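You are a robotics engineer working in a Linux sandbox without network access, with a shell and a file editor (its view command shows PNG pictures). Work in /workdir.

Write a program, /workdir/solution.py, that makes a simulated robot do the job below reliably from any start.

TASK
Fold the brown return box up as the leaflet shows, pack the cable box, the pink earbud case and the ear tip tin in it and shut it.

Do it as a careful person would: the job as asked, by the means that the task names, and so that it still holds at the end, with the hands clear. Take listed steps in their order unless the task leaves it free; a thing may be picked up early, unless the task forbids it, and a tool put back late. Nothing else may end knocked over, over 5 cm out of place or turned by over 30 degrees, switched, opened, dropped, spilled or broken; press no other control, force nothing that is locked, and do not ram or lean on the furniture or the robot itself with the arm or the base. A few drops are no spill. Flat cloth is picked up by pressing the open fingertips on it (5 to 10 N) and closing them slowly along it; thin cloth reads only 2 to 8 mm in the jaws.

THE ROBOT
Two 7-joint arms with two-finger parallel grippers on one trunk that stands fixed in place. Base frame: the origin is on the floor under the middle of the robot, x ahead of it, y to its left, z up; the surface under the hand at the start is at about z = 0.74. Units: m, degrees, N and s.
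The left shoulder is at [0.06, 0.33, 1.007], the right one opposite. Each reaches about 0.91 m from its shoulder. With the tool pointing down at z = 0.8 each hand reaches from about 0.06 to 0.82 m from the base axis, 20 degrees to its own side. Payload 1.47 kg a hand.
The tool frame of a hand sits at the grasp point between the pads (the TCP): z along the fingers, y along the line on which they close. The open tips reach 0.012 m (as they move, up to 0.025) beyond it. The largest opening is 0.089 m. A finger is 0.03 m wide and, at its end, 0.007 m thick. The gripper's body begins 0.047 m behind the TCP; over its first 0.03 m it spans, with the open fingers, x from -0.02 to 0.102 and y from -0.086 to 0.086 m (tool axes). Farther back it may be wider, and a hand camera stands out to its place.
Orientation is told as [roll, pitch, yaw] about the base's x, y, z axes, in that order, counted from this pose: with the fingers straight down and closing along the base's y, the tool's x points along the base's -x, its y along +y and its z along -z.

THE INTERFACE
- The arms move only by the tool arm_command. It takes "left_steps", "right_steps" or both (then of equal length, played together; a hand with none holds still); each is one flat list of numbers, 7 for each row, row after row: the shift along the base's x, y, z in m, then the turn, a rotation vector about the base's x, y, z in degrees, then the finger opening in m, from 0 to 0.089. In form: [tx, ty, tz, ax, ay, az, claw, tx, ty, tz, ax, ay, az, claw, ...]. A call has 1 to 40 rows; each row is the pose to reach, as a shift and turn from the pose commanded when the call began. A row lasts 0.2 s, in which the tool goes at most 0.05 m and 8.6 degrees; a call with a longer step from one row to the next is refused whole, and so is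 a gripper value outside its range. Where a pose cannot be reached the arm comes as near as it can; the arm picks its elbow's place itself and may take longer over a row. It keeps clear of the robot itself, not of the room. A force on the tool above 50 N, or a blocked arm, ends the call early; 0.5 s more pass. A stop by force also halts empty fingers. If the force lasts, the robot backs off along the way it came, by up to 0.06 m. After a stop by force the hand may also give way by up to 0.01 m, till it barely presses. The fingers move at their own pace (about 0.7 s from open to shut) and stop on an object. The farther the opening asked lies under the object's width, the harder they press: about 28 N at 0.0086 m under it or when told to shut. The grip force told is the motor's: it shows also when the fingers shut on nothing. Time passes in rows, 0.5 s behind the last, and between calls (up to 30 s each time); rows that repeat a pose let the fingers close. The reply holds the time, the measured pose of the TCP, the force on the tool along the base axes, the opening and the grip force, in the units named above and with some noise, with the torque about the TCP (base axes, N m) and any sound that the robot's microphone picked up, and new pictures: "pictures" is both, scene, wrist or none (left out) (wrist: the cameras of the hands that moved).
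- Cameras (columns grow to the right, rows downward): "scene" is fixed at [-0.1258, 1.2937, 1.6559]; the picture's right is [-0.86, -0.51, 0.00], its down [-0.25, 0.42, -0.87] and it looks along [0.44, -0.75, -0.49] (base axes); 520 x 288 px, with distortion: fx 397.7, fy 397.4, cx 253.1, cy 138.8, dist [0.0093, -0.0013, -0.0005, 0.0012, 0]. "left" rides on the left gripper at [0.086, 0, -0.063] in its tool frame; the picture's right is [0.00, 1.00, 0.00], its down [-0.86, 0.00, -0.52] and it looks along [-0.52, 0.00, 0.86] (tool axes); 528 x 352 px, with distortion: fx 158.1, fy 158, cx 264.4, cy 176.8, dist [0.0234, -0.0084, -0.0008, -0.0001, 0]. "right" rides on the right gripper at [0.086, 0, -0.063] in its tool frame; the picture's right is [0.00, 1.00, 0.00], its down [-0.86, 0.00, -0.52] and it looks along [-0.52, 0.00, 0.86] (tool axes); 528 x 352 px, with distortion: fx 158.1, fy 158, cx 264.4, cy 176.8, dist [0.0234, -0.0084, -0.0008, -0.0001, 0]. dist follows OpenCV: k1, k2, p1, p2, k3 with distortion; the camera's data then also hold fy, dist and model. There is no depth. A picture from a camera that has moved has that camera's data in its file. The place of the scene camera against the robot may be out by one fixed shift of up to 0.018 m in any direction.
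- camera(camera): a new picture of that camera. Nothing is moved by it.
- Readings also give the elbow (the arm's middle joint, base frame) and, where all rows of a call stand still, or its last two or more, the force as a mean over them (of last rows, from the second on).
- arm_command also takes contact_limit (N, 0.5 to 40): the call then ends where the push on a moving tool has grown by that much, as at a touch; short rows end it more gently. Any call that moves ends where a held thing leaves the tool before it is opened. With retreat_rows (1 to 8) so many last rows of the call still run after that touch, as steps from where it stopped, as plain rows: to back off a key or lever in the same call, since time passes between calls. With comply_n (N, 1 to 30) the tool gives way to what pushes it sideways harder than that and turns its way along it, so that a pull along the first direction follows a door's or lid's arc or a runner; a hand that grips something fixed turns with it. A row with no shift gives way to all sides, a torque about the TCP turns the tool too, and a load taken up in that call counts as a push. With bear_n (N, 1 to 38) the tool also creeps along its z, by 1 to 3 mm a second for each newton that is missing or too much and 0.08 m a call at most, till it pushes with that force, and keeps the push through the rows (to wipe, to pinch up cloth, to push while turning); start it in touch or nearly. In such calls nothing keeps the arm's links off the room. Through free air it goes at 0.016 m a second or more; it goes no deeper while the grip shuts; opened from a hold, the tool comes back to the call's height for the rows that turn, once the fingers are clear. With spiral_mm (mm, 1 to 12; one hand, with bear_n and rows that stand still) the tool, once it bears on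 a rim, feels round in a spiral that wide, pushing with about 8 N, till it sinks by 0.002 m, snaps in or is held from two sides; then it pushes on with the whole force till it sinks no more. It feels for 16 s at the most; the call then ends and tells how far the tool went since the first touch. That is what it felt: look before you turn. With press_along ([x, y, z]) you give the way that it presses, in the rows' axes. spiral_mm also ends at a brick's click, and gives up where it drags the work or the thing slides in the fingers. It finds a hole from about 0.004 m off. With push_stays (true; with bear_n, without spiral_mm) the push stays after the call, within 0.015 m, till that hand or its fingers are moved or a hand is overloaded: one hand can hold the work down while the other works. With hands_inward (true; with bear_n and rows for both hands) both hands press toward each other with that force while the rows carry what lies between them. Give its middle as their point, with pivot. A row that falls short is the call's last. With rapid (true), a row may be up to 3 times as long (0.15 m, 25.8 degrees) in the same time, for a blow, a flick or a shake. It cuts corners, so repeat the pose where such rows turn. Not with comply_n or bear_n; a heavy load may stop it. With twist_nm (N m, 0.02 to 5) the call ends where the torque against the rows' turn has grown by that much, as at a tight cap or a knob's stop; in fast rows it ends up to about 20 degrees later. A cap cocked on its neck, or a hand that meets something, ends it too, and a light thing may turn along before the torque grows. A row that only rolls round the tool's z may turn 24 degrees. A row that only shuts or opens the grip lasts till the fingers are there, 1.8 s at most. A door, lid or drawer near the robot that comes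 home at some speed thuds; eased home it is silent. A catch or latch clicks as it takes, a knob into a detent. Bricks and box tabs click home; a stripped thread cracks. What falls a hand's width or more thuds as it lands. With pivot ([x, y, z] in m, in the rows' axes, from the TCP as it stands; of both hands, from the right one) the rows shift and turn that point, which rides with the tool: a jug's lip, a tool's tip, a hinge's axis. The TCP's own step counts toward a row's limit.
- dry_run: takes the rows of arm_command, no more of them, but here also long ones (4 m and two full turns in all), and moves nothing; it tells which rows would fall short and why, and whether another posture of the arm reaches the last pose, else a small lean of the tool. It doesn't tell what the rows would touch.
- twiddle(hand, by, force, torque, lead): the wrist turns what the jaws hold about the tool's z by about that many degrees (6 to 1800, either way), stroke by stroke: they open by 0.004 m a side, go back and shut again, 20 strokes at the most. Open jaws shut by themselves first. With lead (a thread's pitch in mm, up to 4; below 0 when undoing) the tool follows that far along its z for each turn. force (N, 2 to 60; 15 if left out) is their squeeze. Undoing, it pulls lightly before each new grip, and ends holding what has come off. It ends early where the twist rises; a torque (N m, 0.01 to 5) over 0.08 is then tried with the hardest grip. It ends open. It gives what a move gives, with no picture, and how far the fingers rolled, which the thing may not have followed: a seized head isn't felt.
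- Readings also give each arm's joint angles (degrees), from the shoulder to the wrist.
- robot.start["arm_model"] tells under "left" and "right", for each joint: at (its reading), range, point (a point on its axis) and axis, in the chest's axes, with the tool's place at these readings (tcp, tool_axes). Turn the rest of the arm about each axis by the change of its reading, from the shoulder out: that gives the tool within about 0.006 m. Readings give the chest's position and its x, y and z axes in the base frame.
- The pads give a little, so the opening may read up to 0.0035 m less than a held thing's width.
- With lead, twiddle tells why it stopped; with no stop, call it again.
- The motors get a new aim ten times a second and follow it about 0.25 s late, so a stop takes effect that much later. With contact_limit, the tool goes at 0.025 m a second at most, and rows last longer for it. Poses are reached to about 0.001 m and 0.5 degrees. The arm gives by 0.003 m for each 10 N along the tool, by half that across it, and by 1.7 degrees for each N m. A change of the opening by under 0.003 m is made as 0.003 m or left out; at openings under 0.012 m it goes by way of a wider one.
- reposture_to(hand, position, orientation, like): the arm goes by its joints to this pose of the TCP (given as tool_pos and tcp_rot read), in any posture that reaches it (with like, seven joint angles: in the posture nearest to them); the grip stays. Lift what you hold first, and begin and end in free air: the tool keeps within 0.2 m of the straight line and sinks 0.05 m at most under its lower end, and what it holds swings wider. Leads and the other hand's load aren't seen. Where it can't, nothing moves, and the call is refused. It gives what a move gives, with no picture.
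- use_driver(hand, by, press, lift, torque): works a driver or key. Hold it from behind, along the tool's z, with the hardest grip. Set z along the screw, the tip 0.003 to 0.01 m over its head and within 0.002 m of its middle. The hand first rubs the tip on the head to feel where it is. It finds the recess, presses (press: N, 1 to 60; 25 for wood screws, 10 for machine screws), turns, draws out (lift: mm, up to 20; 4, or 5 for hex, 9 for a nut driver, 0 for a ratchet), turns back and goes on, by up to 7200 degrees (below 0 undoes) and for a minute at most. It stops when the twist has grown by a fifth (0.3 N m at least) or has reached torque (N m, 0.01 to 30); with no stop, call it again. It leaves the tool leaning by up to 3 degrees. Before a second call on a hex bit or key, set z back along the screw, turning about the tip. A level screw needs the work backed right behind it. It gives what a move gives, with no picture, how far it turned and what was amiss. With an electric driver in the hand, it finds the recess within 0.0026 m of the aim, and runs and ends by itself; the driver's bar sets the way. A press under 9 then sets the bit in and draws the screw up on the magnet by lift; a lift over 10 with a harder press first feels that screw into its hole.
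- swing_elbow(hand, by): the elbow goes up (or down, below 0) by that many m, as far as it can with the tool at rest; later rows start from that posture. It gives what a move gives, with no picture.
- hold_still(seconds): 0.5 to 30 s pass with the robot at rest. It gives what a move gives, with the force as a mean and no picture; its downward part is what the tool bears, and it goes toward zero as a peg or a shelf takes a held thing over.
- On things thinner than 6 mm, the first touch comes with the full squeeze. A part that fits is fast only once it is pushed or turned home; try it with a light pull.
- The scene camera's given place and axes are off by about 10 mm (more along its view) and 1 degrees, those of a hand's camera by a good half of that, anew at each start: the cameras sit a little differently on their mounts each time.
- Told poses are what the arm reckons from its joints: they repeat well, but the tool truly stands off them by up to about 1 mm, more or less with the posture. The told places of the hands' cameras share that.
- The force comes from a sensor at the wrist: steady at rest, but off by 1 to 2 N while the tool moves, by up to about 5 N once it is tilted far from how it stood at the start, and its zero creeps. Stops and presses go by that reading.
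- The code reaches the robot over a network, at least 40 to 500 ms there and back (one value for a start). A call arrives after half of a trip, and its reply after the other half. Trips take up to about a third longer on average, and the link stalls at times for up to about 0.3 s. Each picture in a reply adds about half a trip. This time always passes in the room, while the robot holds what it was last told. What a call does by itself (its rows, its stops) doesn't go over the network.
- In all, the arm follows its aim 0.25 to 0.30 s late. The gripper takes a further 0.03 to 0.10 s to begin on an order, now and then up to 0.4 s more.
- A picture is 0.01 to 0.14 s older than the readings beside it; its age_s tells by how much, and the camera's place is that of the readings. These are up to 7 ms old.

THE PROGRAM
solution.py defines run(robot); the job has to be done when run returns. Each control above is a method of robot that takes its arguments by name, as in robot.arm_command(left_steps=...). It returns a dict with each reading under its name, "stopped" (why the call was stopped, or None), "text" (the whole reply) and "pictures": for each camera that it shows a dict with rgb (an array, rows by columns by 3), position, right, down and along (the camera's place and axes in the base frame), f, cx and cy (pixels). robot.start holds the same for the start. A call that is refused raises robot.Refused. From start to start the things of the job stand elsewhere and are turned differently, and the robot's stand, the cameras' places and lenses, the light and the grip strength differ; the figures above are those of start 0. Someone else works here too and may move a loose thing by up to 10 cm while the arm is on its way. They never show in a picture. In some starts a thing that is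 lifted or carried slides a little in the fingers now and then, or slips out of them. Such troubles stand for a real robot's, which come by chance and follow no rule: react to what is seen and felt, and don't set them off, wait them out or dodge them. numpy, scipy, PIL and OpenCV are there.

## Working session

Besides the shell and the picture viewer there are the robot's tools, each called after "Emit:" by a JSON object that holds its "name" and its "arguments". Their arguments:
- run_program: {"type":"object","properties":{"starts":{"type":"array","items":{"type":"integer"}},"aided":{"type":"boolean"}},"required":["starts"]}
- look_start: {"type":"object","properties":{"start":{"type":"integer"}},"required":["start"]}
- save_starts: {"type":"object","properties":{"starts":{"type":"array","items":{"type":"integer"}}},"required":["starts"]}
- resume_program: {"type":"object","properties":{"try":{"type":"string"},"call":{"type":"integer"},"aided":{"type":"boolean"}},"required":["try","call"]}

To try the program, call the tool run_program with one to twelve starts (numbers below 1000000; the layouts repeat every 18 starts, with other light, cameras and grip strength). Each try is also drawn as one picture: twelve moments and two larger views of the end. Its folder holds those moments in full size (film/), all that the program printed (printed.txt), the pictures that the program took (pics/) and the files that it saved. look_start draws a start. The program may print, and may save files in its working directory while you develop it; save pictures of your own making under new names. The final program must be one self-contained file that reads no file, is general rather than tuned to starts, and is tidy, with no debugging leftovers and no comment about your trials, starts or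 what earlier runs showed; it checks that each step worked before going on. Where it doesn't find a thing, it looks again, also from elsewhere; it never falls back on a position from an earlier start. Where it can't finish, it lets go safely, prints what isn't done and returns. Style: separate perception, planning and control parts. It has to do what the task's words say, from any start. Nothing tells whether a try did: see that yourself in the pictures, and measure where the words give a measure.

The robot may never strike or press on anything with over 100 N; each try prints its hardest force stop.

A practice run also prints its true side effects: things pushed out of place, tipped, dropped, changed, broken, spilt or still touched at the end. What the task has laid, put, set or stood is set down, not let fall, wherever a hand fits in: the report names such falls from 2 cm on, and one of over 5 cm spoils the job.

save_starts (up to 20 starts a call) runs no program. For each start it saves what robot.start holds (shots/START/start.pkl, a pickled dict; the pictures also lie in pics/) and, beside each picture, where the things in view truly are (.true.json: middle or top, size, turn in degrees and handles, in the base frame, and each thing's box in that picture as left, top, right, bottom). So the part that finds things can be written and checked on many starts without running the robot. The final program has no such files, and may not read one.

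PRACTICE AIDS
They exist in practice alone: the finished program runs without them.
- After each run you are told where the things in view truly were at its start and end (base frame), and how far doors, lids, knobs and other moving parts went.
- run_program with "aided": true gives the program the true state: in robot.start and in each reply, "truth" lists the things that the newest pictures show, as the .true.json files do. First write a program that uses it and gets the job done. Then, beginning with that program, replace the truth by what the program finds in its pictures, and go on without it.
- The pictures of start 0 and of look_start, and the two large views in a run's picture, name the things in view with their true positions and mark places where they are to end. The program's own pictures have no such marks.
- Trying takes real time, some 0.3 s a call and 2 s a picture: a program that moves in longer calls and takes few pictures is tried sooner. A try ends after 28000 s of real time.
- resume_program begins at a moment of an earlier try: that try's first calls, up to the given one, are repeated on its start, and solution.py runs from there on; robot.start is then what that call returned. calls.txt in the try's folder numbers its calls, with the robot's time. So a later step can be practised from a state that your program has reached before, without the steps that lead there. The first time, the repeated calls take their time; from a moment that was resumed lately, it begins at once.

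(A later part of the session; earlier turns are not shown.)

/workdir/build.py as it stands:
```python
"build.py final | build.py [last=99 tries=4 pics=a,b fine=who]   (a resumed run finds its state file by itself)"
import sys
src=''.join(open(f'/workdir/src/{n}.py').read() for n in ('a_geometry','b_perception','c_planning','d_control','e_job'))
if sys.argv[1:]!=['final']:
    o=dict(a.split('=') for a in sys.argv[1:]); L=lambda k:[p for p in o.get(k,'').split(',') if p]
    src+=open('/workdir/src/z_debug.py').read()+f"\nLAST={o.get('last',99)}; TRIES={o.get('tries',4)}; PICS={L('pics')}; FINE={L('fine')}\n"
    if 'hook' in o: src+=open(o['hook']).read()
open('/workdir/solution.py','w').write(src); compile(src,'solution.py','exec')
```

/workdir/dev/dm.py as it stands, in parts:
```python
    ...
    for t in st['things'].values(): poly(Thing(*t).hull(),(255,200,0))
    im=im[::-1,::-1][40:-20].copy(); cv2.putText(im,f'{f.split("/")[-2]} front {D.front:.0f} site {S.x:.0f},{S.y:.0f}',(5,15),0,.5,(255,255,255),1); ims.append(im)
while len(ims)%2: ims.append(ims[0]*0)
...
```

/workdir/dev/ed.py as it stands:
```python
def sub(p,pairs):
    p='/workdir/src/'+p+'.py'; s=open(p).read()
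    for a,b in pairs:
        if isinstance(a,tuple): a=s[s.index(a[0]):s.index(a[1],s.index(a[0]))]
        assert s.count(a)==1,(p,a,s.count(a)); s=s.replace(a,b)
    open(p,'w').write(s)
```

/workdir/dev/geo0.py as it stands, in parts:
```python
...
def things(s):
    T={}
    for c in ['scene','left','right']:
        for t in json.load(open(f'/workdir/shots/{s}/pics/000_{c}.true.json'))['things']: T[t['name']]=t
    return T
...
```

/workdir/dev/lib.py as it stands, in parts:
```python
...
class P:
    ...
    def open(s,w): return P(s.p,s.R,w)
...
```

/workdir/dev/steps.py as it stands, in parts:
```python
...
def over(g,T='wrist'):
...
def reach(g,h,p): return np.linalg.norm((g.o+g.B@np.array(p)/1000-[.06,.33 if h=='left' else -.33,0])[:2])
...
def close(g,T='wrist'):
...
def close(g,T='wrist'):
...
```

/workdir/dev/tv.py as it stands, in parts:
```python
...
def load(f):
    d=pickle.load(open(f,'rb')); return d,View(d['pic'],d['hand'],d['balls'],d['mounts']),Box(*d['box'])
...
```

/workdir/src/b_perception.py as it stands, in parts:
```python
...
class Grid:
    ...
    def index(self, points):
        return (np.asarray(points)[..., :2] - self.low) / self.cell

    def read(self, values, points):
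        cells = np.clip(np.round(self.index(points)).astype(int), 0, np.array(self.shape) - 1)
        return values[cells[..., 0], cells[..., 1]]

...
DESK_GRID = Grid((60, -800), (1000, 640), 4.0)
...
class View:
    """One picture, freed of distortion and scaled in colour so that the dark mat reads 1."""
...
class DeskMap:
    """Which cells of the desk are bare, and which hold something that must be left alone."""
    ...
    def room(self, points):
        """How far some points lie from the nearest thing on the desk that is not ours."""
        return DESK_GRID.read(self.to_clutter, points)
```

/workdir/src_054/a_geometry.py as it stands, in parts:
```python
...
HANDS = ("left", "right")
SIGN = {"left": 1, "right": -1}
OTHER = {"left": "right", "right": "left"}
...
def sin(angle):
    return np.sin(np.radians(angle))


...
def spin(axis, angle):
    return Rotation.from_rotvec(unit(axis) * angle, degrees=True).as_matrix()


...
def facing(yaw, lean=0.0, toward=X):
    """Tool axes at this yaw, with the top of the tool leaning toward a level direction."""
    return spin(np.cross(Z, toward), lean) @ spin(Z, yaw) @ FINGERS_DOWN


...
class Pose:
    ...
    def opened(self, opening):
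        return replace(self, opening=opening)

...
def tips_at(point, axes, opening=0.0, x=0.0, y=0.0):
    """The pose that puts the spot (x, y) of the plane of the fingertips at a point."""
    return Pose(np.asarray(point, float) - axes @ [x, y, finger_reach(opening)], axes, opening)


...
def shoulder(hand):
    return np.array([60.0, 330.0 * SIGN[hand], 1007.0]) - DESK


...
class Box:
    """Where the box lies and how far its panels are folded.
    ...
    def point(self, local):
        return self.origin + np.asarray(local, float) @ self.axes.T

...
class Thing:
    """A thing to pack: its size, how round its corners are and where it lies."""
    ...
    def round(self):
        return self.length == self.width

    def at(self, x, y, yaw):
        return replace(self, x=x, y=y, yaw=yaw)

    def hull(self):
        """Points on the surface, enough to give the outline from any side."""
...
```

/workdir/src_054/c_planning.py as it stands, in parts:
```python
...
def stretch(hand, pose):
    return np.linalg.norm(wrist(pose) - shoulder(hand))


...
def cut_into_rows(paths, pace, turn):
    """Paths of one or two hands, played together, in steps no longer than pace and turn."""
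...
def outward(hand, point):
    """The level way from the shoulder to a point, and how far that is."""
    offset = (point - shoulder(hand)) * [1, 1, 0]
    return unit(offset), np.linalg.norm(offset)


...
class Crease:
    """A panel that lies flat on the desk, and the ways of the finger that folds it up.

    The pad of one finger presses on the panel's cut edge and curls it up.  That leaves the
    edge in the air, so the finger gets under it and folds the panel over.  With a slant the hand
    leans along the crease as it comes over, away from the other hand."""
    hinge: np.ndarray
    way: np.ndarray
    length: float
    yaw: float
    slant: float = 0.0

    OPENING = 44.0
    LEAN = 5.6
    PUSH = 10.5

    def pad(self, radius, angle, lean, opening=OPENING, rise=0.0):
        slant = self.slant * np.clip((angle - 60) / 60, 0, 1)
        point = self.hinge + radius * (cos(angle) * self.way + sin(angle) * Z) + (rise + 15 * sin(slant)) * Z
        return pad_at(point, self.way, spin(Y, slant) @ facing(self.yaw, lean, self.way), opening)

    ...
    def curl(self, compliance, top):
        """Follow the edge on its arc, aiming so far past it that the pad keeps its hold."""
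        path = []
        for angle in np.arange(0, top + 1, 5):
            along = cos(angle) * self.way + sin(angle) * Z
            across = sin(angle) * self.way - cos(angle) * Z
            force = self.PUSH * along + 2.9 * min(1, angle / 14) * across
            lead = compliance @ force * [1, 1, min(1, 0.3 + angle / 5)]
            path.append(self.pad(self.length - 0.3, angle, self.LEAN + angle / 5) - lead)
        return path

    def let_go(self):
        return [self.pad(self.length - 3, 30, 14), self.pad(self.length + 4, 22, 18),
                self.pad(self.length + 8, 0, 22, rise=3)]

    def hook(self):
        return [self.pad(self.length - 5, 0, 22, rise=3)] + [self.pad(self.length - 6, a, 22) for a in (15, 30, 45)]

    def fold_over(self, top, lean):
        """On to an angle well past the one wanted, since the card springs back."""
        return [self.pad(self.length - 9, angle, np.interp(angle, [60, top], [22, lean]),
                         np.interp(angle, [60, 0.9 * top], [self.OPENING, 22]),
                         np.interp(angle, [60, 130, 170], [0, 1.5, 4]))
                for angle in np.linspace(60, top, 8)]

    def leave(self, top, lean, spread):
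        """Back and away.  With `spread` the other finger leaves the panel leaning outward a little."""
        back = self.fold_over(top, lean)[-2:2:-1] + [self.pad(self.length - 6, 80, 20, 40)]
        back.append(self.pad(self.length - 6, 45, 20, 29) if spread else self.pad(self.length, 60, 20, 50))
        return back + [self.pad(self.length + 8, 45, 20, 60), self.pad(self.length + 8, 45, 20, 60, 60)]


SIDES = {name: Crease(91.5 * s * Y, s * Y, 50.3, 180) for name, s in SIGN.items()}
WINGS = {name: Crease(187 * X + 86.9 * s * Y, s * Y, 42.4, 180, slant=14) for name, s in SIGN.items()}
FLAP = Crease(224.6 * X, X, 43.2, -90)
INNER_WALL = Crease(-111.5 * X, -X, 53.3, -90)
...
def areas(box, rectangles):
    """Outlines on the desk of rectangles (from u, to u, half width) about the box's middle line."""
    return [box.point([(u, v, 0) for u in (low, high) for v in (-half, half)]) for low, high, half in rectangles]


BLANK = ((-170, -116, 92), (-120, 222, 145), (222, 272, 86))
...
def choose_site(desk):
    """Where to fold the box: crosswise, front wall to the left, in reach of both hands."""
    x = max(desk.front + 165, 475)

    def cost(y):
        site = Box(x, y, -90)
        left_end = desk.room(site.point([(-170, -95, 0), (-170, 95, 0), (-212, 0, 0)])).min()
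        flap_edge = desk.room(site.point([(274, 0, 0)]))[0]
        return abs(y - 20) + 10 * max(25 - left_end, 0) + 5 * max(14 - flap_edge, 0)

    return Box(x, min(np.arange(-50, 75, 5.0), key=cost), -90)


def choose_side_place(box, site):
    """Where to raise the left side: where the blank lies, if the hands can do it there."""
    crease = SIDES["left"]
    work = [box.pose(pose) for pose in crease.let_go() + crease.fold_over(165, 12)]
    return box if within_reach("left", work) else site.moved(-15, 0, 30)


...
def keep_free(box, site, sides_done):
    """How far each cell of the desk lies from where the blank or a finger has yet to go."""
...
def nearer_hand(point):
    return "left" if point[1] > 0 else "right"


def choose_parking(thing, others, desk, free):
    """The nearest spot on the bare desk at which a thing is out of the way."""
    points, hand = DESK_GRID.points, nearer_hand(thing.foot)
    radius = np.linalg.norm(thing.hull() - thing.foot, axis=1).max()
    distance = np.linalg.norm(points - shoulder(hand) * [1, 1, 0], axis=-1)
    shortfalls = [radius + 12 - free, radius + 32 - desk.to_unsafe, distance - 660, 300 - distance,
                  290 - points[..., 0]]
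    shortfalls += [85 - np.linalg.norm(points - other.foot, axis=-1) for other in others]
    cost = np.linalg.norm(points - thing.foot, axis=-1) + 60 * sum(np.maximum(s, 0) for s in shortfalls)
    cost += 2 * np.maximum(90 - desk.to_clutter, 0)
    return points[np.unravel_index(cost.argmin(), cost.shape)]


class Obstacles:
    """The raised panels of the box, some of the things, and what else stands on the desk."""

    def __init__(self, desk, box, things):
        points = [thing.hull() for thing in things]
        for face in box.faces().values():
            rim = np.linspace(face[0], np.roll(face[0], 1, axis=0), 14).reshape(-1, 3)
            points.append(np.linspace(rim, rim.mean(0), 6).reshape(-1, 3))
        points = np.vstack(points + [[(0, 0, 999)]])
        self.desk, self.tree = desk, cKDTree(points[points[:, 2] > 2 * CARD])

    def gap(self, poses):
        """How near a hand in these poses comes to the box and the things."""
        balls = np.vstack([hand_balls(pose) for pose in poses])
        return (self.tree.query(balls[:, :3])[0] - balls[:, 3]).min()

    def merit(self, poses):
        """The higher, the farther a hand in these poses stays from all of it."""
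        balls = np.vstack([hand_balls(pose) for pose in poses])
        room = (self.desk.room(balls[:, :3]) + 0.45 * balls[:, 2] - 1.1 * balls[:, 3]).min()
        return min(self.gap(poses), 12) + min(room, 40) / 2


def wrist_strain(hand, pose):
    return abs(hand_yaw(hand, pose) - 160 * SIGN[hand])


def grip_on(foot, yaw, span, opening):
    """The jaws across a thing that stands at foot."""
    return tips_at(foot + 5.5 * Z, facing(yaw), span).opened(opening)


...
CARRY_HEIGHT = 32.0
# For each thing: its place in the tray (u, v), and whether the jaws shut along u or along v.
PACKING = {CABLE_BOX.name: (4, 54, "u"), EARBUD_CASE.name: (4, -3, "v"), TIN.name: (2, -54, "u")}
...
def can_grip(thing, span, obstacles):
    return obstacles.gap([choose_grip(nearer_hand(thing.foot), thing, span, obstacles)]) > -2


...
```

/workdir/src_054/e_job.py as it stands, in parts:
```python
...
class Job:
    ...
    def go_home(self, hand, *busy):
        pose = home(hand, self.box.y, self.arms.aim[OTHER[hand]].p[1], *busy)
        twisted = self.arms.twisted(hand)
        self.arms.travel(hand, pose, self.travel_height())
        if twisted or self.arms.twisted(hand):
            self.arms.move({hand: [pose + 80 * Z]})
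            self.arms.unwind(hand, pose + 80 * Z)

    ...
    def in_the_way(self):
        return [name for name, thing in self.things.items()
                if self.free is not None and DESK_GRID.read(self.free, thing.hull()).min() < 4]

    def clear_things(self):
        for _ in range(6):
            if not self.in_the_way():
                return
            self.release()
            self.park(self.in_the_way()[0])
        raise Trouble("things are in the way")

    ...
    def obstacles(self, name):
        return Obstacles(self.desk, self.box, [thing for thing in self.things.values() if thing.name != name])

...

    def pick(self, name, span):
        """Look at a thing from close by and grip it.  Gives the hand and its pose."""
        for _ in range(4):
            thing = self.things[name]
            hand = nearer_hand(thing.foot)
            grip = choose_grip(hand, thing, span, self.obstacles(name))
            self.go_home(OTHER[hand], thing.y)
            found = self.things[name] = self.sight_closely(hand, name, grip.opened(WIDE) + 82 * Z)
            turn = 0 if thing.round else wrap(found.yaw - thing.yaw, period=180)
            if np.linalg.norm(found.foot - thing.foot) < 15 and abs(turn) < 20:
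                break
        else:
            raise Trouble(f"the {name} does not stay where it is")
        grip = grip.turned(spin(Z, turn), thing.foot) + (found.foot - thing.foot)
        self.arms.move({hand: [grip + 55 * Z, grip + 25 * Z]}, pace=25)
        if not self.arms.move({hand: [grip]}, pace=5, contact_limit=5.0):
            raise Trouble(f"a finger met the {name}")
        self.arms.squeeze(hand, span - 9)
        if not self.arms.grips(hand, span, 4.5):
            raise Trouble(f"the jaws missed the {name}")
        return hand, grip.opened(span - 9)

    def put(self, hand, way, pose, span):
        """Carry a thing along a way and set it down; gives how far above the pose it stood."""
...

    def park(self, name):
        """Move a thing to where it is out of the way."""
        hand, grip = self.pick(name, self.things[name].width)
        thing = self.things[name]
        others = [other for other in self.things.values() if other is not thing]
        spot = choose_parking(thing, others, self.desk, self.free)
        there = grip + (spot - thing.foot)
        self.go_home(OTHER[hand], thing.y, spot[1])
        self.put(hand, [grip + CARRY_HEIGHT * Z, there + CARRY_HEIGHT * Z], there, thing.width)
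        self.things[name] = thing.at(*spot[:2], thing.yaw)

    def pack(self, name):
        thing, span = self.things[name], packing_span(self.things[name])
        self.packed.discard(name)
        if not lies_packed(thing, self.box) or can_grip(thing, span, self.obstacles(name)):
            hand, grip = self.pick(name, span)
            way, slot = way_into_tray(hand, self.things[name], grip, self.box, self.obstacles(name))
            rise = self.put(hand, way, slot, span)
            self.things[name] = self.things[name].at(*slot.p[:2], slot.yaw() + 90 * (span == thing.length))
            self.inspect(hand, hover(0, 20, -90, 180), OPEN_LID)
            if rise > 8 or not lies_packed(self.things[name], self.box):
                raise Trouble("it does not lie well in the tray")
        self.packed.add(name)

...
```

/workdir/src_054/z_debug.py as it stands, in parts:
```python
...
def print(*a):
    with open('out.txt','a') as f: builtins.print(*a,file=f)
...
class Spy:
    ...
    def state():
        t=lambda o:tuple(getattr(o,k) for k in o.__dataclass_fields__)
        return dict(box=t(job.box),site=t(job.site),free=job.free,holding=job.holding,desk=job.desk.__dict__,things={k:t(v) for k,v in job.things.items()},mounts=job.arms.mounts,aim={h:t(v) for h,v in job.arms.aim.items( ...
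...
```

View /workdir/v/f.png

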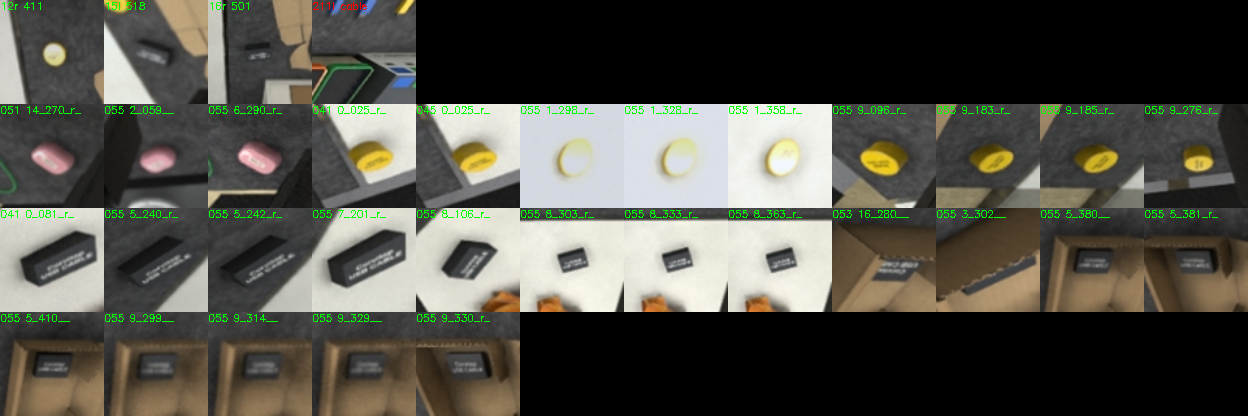

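```bash
cd /workdir && cat > /tmp/e6.py <<'EOF'
exec(open('dev/ed.py').read())
sub('c_planning',[
('''    edge in the air, so the finger gets under it and folds the panel over.  With a slant the hand
    leans along the crease as it comes over, away from the other hand."""''','''    edge in the air, so the finger, leaning outward by `heel`, gets under it and folds the panel over.
    With a slant the hand leans along the crease as it comes over, away from the other hand."""'''),
('''    slant: float = 0.0
''','''    slant: float = 0.0
    heel: float = 22.0
'''),
('''            lead = compliance @ force * [1, 1, min(1, 0.3 + angle / 5)]
''','''            lead = compliance @ force
            lead[2] = min(lead[2], lead[2] * min(1, 0.3 + angle / 5))
'''),
(('''    def let_go(self):''','''SIDES = {'''),'''    def let_go(self):
        return [self.pad(self.length - 3, 30, 14), self.pad(self.length + 4, 22, (14 + self.heel) / 2),
                self.pad(self.length + 8, 0, self.heel, rise=3)]

    def hook(self):
        return [self.pad(self.length - 5, 0, self.heel, rise=3),
                *(self.pad(self.length - 6, angle, self.heel) for angle in (15, 30, 45))]

    def fold_over(self, top, lean):
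        """On to an angle well past the one wanted, since the card springs back."""
        return [self.pad(self.length - 9, angle, np.interp(angle, [60, top], [self.heel, lean]),
                         np.interp(angle, [60, 0.9 * top], [self.OPENING, 22]),
                         np.interp(angle, [60, 130, 170], [0, 1.5, 4]))
                for angle in np.linspace(60, top, 8)]

    def leave(self, top, lean, spread):
        """Back and away.  With `spread` the other finger leaves the panel leaning outward a little."""
        heel = self.heel - 2
        back = self.fold_over(top, lean)[-2:2:-1] + [self.pad(self.length - 6, 80, heel, 40)]
        back.append(self.pad(self.length - 6, 45, heel, 29) if spread else self.pad(self.length, 60, heel, 50))
        return back + [self.pad(self.length + 8, 45, heel, 60, rise) for rise in (0, 60)]


'''),
('''WINGS = {name: Crease(187 * X + 86.9 * s * Y, s * Y, 42.4, 180, slant=14) for name, s in SIGN.items()}''',
'''WINGS = {"left": Crease(187 * X + 86.9 * Y, Y, 42.4, 180, slant=14),
         "right": Crease(187 * X - 86.9 * Y, -Y, 42.4, 180, slant=14, heel=15)}'''),
(('''    x = max(desk.front + 165, 475)''','''def choose_side_place'''),'''    def cost(site):
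        left_end = desk.room(site.point([(-170, -95, 0), (-170, 95, 0), (-212, 0, 0)])).min()
        far_side = desk.room(site.point([(u, 187, 0) for u in (-90, 0, 90)])).min()
        flap_edge = desk.room(site.point([(274, 0, 0)]))[0]
        return (abs(site.x - 505) / 2 + abs(site.y - 25) + 10 * max(25 - left_end, 0) + 5 * max(28 - far_side, 0)
                + 5 * max(14 - flap_edge, 0))

    nearest = max(desk.front + 165, 475)
    return min((Box(nearest + dx, y, -90) for dx in range(0, 35, 5) for y in range(-50, 75, 5)), key=cost)


'''),
(('''def choose_parking(''','''class Obstacles'''),'''def in_plain_reach(hand, point):
    """Whether a hand can take a thing from there with its fingers straight down."""
    return outward(hand, point)[1] < 680


def choose_parking(hands, thing, others, desk, free):
    """The nearest spot on the bare desk at which a thing is out of the way, and the hand that reaches it."""
    points = DESK_GRID.points
    radius = np.linalg.norm(thing.hull() - thing.foot, axis=1).max()
    shortfalls = [10 * (radius + 12 - free), radius + 32 - desk.to_unsafe, 290 - points[..., 0],
                  (90 - desk.to_clutter) / 30]
    shortfalls += [85 - np.linalg.norm(points - other.foot, axis=-1) for other in others]
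    cost = np.linalg.norm(points - thing.foot, axis=-1) + 80 * sum(np.maximum(s, 0) for s in shortfalls)
    costs = np.array([cost + 200 * np.maximum(abs(np.linalg.norm(points - shoulder(hand) * [1, 1, 0], axis=-1) - 470)
                                              - 170, 0) for hand in hands])
    which, *cell = np.unravel_index(costs.argmin(), costs.shape)
    return hands[which], points[tuple(cell)]


'''),
(('''def grip_on(''','''# For each thing'''),'''def grip_on(foot, yaw, span, opening, lean=0.0):
    """The jaws across a thing that stands at foot; they may lean about the line on which they close."""
    return tips_at(foot + (5.5 + 8 * abs(sin(lean))) * Z, facing(yaw) @ spin(Y, lean), span).opened(opening)


def choose_grip(hand, thing, spans, leans, obstacles):
    """The open jaws across a thing, turned so that they have most room.  Gives the span between them too."""
    def turns(span):
        return range(0, 360, 30) if thing.round else (0, 180) if span == thing.width else (90, 270)

    def merit(option):
        grip, span = option
        return (obstacles.merit([grip, grip + 40 * Z]) + (grip.opening - span) / 2 * (obstacles.gap([grip]) > 2)
                - wrist_strain(hand, grip) / 30 - max(stretch(hand, grip + 170 * Z) - 690, 0))

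    return max(((grip_on(thing.foot, thing.yaw + turn, span, span + play, lean), span)
                for span in spans for turn in turns(span) for lean in leans for play in (22, 10)), key=merit)


CARRY_HEIGHT = 32.0


def way_across(hand, grip, there, obstacles):
    """Straight from one place on the desk to another, as low as the box allows."""
    for height in (CARRY_HEIGHT, 80, 170):
        way = [grip + height * Z, there + height * Z]
        if obstacles.gap([row[hand] for row in cut_into_rows({hand: way}, 20, 30)]) > 18:
            break
    return way + [there + CARRY_HEIGHT * Z]


'''),
('''    return obstacles.gap([choose_grip(nearer_hand(thing.foot), thing, span, obstacles)]) > -2''',
'''    grip, _ = choose_grip(nearer_hand(thing.foot), thing, [span], [0], obstacles)
    return obstacles.gap([grip]) > -2'''),
])
sub('e_job',[
(('''    def pick(self, name, span):''','''            self.go_home(OTHER[hand], thing.y)'''),'''    def pick(self, hand, name, spans, leans=(0,)):
        """Look at a thing from close by and grip it.  Gives the hand's pose and the span between the jaws."""
        for _ in range(4):
            thing = self.things[name]
            grip, span = choose_grip(hand, thing, spans, leans, self.obstacles(name))
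'''),
('''        return hand, grip.opened(span - 9)''','''        return grip.opened(span - 9), span'''),
(('''    def park(self, name):''','''    def pack(self'''),'''    def park(self, name, free):
        """Move a thing to where it is out of the way, and in plain reach."""
        thing = self.things[name]
        others = [other for other in self.things.values() if other is not thing]
        hands = [hand for hand in HANDS if in_plain_reach(hand, thing.foot)]
        hand, _ = choose_parking(hands or [nearer_hand(thing.foot)], thing, others, self.desk, free)
        if hands:
            grip, span = self.pick(hand, name, [thing.width])
        else:
            grip, span = self.pick(hand, name, [thing.width, thing.length], leans=(-25, 25))
        thing = self.things[name]
        _, spot = choose_parking([hand], thing, others, self.desk, free)
        there = grip + (spot - thing.foot)
        self.go_home(OTHER[hand], thing.y, spot[1])
        self.put(hand, way_across(hand, grip, there, Obstacles(self.desk, self.box, [])), there, span)
        self.things[name] = thing.at(*spot[:2], thing.yaw)

'''),
('self.park(self.in_the_way()[0])','self.park(self.in_the_way()[0], self.free)'),
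('''            hand, grip = self.pick(name, span)
''','''            if not in_plain_reach(nearer_hand(thing.foot), thing.foot):
                self.park(name, keep_free(self.box, self.box, sides_done=True))
            hand = nearer_hand(self.things[name].foot)
            grip, _ = self.pick(hand, name, [span])
'''),
])
EOF
python3 /tmp/e6.py && python3 build.py tries=4 && cat > dev/pk.py <<'EOF'
"site and parking for saved survey states: pk.py state.pkl..."
import sys,pickle,glob; exec(''.join(open(f'/workdir/src/{n}.py').read() for n in ('a_geometry','b_perception','c_planning')))
ims=[]
for f in sys.argv[1:]:
    st=pickle.load(open(f+'/state_01.pkl','rb')); b=Box(*st['box']); T={k:Thing(*v) for k,v in st['things'].items()}
    vs=[]
    for g in sorted(glob.glob(f+'/view_0[01]*.pkl')):
        d=pickle.load(open(g,'rb'))
        if d['box'] is None: vs.append(View(d['pic'],d['hand'],d['balls'],st['mounts']))
    D=DeskMap(vs[-6:],b,list(T.values())); S=choose_site(D); free=keep_free(b,S,False)
    im=np.dstack([np.clip(D.to_unsafe*6,0,120)]*3).astype(np.uint8); im[D.to_clutter==0]=(0,0,200); im[free==0]//=2
    def poly(P,c): cv2.polylines(im,[cv2.convexHull((DESK_GRID.index(P)[:,::-1]).astype(np.int32))],True,c,1)
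    for a in areas(S,BLANK): poly(a,(0,255,0))
    for a in areas(b,BLANK): poly(a,(0,255,255))
    o=''
    for n,t in T.items():
        poly(t.hull(),(255,200,0))
        if DESK_GRID.read(free,t.hull()).min()<4:
            hs=[h for h in HANDS if in_plain_reach(h,t.foot)] or [nearer_hand(t.foot)]
            h,p=choose_parking(hs,t,[x for x in T.values() if x is not t],D,free); T[n]=t.at(*p[:2],t.yaw); poly(T[n].hull(),(255,0,255))
            cv2.line(im,*[tuple(np.round(DESK_GRID.index(x)[::-1]).astype(int).tolist()) for x in (p,t.foot)],(255,0,255))
            o+=f' {n[:5]} {h[0]} {p[:2]} d{np.linalg.norm(p-t.foot):.0f} safe{DESK_GRID.read(D.to_unsafe,p):.0f} cl{D.room(p):.0f} free{DESK_GRID.read(free,T[n].hull()).min():.0f};'
    print(f[5:],f'front {D.front:.0f} site {S.x:.0f},{S.y:.0f}',o)
    im=im[::-1,::-1][25:-20].copy(); cv2.putText(im,f[9:],(5,15),0,.5,(255,255,255),1); ims.append(im)
while len(ims)%4: ims.append(ims[0]*0)
cv2.imwrite('/workdir/v/f.png',np.vstack([np.hstack(ims[k:k+4]) for k in range(0,len(ims),4)]))
EOF
python3 dev/pk.py runs/046_start{0,11} runs/051_* runs/055_*
```

```text
046_start0 front 348 site 513,25  ear t r [ 436. -360.] d289 safe58 cl129 free71; cable r [ 680. -380.] d191 safe80 cl92 free97;
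046_start11 front 196 site 475,0 
051_start12 front 300 site 505,25  earbu r [ 692. -252.] d532 safe112 cl112 free20;
051_start14 front 200 site 475,10  cable r [ 496. -424.] d219 safe72 cl128 free92;
051_start16 front 348 site 513,25  earbu l [616. 244.] d132 safe62 cl62 free20;
051_start4 front 196 site 480,0  earbu r [288. 160.] d190 safe84 cl92 free20; ear t l [ 304. -252.] d59 safe104 cl172 free20;
055_start1 front 352 site 517,25  ear t r [ 576. -368.] d185 safe73 cl90 free70; cable r [ 684. -372.] d189 safe73 cl94 free86;
055_start2 front 200 site 480,25  cable r [ 380. -372.] d149 safe72 cl90 free84;
055_start3 front 248 site 505,25  earbu r [324. 232.] d30 safe68 cl68 free20; ear t r [ 364. -292.] d33 safe83 cl83 free17; cable r [ 580. -308.] d125 safe74 cl74 free20;
055_start5 front 300 site 505,10  earbu r [ 692. -268.] d512 safe104 cl104 free18;
055_start6 front 252 site 505,25  ear t l [ 312. -228.] d85 safe60 cl100 free23; cable r [ 392. -424.] d232 safe72 cl111 free132;
055_start7 front 248 site 505,25  earbu r [324. 236.] d18 safe72 cl164 free18; cable r [ 428. -368.] d165 safe71 cl89 free74;
055_start8 front 304 site 505,25  earbu l [440. 264.] d48 safe136 cl136 free17; ear t r [ 648. -372.] d266 safe79 cl92 free97; cable r [ 560. -372.] d150 safe87 cl90 free76;
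055_start9 front 348 site 513,10  earbu r [ 512. -348.] d534 safe92 cl106 free16;
```

View /workdir/v/f.png

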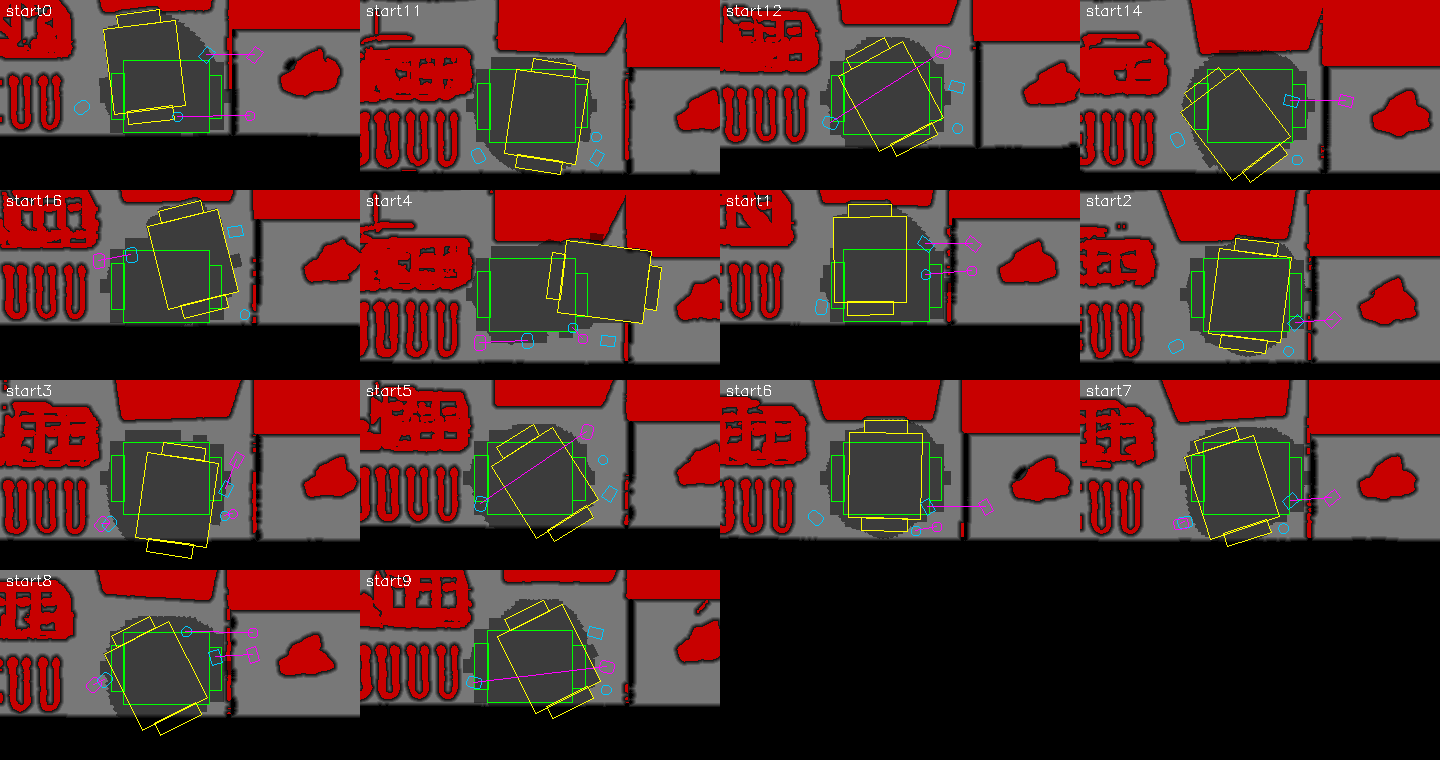

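```bash
cd /workdir && cat dev/kin.py; python3 -c "
import pickle
r=pickle.load(open('shots/2/start.pkl','rb'))
import numpy as np
m=r['arm_model']['right']
print(m if not isinstance(m,dict) else {k:v for k,v in m.items()})
"; for k in $(seq 0 17); do python3 - <<EOF
import json,numpy as np
T={t['name']:t for h in ('left','right','scene') for t in json.load(open('shots/$k/pics/000_%s.true.json'%h))['things']}
o=''
for n in ('pink earbud case','ear tip tin','cable box'):
    if n in T:
        c=np.array(T[n]['centre'][:2])*1000; o+=f" {n[:4]} {c.round().astype(int)} {np.hypot(c[0]-60,abs(c[1])-330):.0f}"
print($k,o)
EOF
done
```

```text
import numpy as np, pickle
from scipy.spatial.transform import Rotation as Rot
def skew(a): return np.array([[0,-a[2],a[1]],[a[2],0,-a[0]],[-a[1],a[0],0]])
def logR(R):
    v=np.array([R[2,1]-R[1,2],R[0,2]-R[2,0],R[1,0]-R[0,1]])/2; s=np.linalg.norm(v); c=(np.trace(R)-1)/2
    if s<1e-6: return v if c>0 else Rot.from_matrix(R).as_rotvec()
    return v/s*np.arctan2(s,c)
class Arm:
    def __init__(s,m,chest=(0,0,1.007)):
        s.q0=np.radians(m['at']); s.lim=np.radians(m['range']); s.pt=np.array(m['point'])+chest
        s.ax=np.array(m['axis']); s.ax/=np.linalg.norm(s.ax,axis=1)[:,None]
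        s.tcp=np.array(m['tcp'])+chest; s.Rt=Rot.from_matrix(np.array(m['tool_axes']).T).as_matrix()
        s.K=[skew(a) for a in s.ax]; s.K2=[k@k for k in s.K]
    def fk(s,q):
        R=np.eye(3); t=np.zeros(3); P=np.empty((7,3)); A=np.empty((7,3)); d=q-s.q0
        for i in range(7):
            P[i]=R@s.pt[i]+t; A[i]=R@s.ax[i]
            R=R@(np.eye(3)+np.sin(d[i])*s.K[i]+(1-np.cos(d[i]))*s.K2[i]); t=P[i]-R@s.pt[i]
        return R@s.tcp+t,R@s.Rt,P,A
    def ik(s,p,R,q,pull=None,it=60,gain=0.15):
        q=q.copy()
        for k in range(it):
            pp,RR,P,A=s.fk(q); e=np.r_[p-pp,0.3*logR(R@RR.T)]
            J=np.vstack([np.cross(A,pp-P).T,0.3*A.T]); Ji=J.T@np.linalg.inv(J@J.T+1e-5*np.eye(6))
            dq=Ji@e
            if pull is not None and k<it-6: dq+=(np.eye(7)-Ji@J)@(gain*pull(q,P,A))
            elif np.linalg.norm(e)<1e-5: break
            q=np.clip(q+dq*min(1,0.35/max(np.abs(dq).max(),1e-9)),s.lim[:,0],s.lim[:,1])
        pp,RR,P,A=s.fk(q)
        return q,np.linalg.norm(np.r_[p-pp,0.3*logR(R@RR.T)])
    def margin(s,q): return np.degrees(np.minimum(q-s.lim[:,0],s.lim[:,1]-q).min())
def arms(start=0):
    d=pickle.load(open(f'/workdir/shots/{start}/start.pkl','rb'))
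    return {h:Arm(d['arm_model'][h]) for h in ('left','right')}
if __name__=='__main__':
    A=arms()
    for s in range(0,18):
        d=pickle.load(open(f'/workdir/shots/{s}/start.pkl','rb'))
        print(s,[(np.round((A[h].fk(np.radians(d[h+'_joint angles']))[0]-d[h+'_tool_pos'])*1000).tolist(),np.round(d[h+'_joint angles']).astype(int).tolist()) for h in A])
    print(np.round(A['left'].fk(np.zeros(7))[2],3),np.round(A['left'].fk(np.zeros(7))[3],2),np.round(A['right'].fk(np.zeros(7))[3],2),A['left'].fk(np.zeros(7))[1].round(2))
{'at': [80.7, -32.07, -47.39, 121.92, -23.4, 81.73, -138.48], 'range': [[-175.0, 175.0], [-116.0, 118.0], [-175.0, 175.0], [-3.0, 181.0], [-175.0, 175.0], [-95.0, 178.0], [-175.0, 175.0]], 'point': [[0.06, -0.33, 0.0], [0.06, -0.33, 0.0], [0.0348, -0.4835, 0.2483], [0.0778, -0.4601, 0.2672], [0.3594, -0.2513, 0.2887], [0.3594, -0.2513, 0.2887], [0.4165, -0.201, 0.1917]], 'axis': [[0.0, 0.0, 1.0], [-0.9868, 0.1617, 0.0], [-0.0858, -0.524, 0.8474], [-0.5673, 0.7249, 0.3908], [0.7405, 0.6566, -0.143], [-0.6637, 0.748, -0.0024], [0.0023, -0.0013, -1.0]], 'slides': [False, False, False, False, False, False, False], 'tcp': [0.4168, -0.2012, 0.0419], 'tool_axes': [[-1.0, -0.0011, -0.0023], [-0.0011, 1.0, -0.0013], [0.0023, -0.0013, -1.0]]}
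0  pink [472 310] 412 ear  [434 -70] 455 cabl [ 682 -189] 638
1  pink [429 234] 381 ear  [ 561 -183] 522 cabl [ 683 -181] 641
2  pink [276 256] 228 ear  [ 256 -192] 240 cabl [ 369 -221] 328
3  pink [326 202] 295 ear  [ 357 -260] 305 cabl [ 463 -268] 408
4  pink [302 -34] 382 ear  [ 350 -214] 312 cabl [ 299 -355] 240
5  pink [405 154] 387 ear  [ 581 -331] 521 cabl [ 445 -359] 386
6  pink [346 255] 296 ear  [ 297 -146] 300 cabl [ 390 -194] 357
7  pink [332 221] 293 ear  [ 304 -174] 290 cabl [ 414 -201] 377
8  pink [457 219] 412 ear  [ 652 -107] 633 cabl [ 549 -223] 501
9  pink [451 182] 418 ear  [ 422 -342] 362 cabl [ 651 -302] 592
10  pink [428 248] 377 ear  [ 670 -169] 631 cabl [ 381 -270] 327
11  pink [278 164] 274 ear  [ 354 -307] 295 cabl [ 270 -309] 211
12  pink [410 196] 375 ear  [ 385 -311] 326 cabl [ 553 -308] 493
13  pink [323 188] 299 ear  [ 376 -232] 331 cabl [ 460 -249] 408
14  pink [339 248] 291 ear  [ 262 -230] 225 cabl [ 497 -204] 455
15  pink [434 263] 380 ear  [ 469 -174] 438 cabl [ 579 -162] 546
16  pink [641 113] 620 ear  [ 400 -340] 340 cabl [ 732 -306] 672
17  pink [373 125] 374 ear  [ 505 -321] 445 cabl [ 632 -360] 573
```

```bash
cd /workdir && cat > /tmp/e7.py <<'EOF'
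exec(open('dev/ed.py').read())
sub('c_planning',[(('''    costs = np.array([cost + 200''','''    which, *cell'''),'''    costs = []
    for hand in hands:
        distance = np.linalg.norm(points - shoulder(hand) * [1, 1, 0], axis=-1)
        costs.append(cost + 200 * np.maximum(abs(distance - 450) - 190, 0) + outward(hand, thing.foot)[1] / 2)
'''),('np.unravel_index(costs.argmin(), costs.shape)','np.unravel_index(np.argmin(costs), np.shape(costs))')])
EOF
python3 /tmp/e7.py && python3 build.py tries=4 && python3 dev/pk.py runs/051_start{4,12} runs/055_start{3,6,7,9}; timeout 400 python3 dev/flow.py 5 14 2>&1 | tail -17
```

```text
051_start4 front 196 site 480,0  earbu r [288. 160.] d190 safe84 cl92 free20; ear t l [ 304. -252.] d59 safe104 cl172 free20;
051_start12 front 300 site 505,25  earbu r [ 692. -252.] d532 safe112 cl112 free20;
055_start3 front 248 site 505,25  earbu l [324. 232.] d30 safe68 cl68 free20; ear t r [ 344. -284.] d27 safe88 cl88 free20; cable r [ 580. -308.] d125 safe74 cl74 free20;
055_start6 front 252 site 505,25  ear t r [ 312. -228.] d85 safe60 cl100 free23; cable r [ 392. -424.] d232 safe72 cl111 free132;
055_start7 front 248 site 505,25  earbu l [324. 236.] d18 safe72 cl164 free18; cable r [ 428. -368.] d165 safe71 cl89 free74;
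055_start9 front 348 site 513,10  earbu r [ 512. -348.] d534 safe92 cl106 free16;
5 245 640; 14 252 646; 
raise the right side     gap 8 (14, fold_panel)  max 553 (5, r)  min 343 (14, l) x 324 14 box 999 None roll 131 (14, l, travel)
raise the left side      gap 8 (14, fold_panel)  max 662 (14, l)  min 312 (14, r) x 288 14 box 8 (14, r, press) roll 146 (14, r, travel)
lay the box crosswise    gap 28 (5, travel)  max 662 (14, l)  min 306 (5, r) x 274 14 box 16 (5, r, carry_box) roll 146 (14, r, travel)
fold the back ears in    gap 45 (14, fold_ears)  max 654 (5, r)  min 312 (14, r) x 318 14 box 5 (5, r, fold_ears) roll 135 (14, r, travel)
fold the front ears in   gap 45 (14, fold_ears)  max 643 (5, l)  min 287 (14, l) x 318 14 box 5 (5, l, fold_ears) roll 39 (14, l, travel)
raise the front wall     gap 16 (14, raise_front_wall)  max 666 (5, l)  min 408 (14, l) x 350 14 box 26 (5, l, raise_front_wall) roll 45 (14, l, travel)
lock the inner wall      gap 10 (14, lock_inner_wall)  max 591 (5, r)  min 408 (5, l) x 430 5 box -3 (5, l, lock_inner_wall) roll 37 (14, r, travel)
crease the back wall     gap 93 (14, travel)  max 624 (5, r)  min 438 (14, r) x 490 14 box 7 (5, r, squeeze) roll 44 (14, r, travel)
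fold the left wing       gap 9 (14, curl_edge)  max 679 (5, r)  min 408 (5, l) x 430 5 box 15 (5, l, press) roll 108 (14, r, fold_panel)
fold the right wing      gap 30 (14, curl_edge)  max 589 (5, r)  min 300 (14, r) x 309 14 box 70 (5, r, curl_edge) roll 118 (14, r, curl_edge)
fold the flap            gap 12 (14, curl_edge)  max 498 (5, r)  min 376 (14, r) x 380 14 box 39 (5, r, curl_edge) roll 107 (14, r, travel)
raise the back wall      gap 86 (14, travel)  max 637 (5, r)  min 408 (5, l) x 430 5 box -9 (5, r, swing_tray) roll 45 (14, l, travel)
pack the cable box       gap 130 (14, travel)  max 670 (14, r)  min 268 (5, r) x 325 5 box 3 (5, r, squeeze) roll -62 (5, r, put)
pack the earbud case     gap 91 (14, travel)  max 616 (5, r)  min 291 (14, l) x 339 14 box 31 (5, l, <lambda>) roll -76 (5, l, put)
pack the ear tip tin     gap 92 (5, travel)  max 616 (5, r)  min 226 (14, r) x 262 14 box 10 (14, r, put) roll -180 (5, r, put)
shut the lid             gap 36 (5, shut_lid)  max 633 (5, l)  min 408 (5, l) x 430 5 box -35 (5, r, shut_lid) roll 119 (14, l, shut_lid)
```

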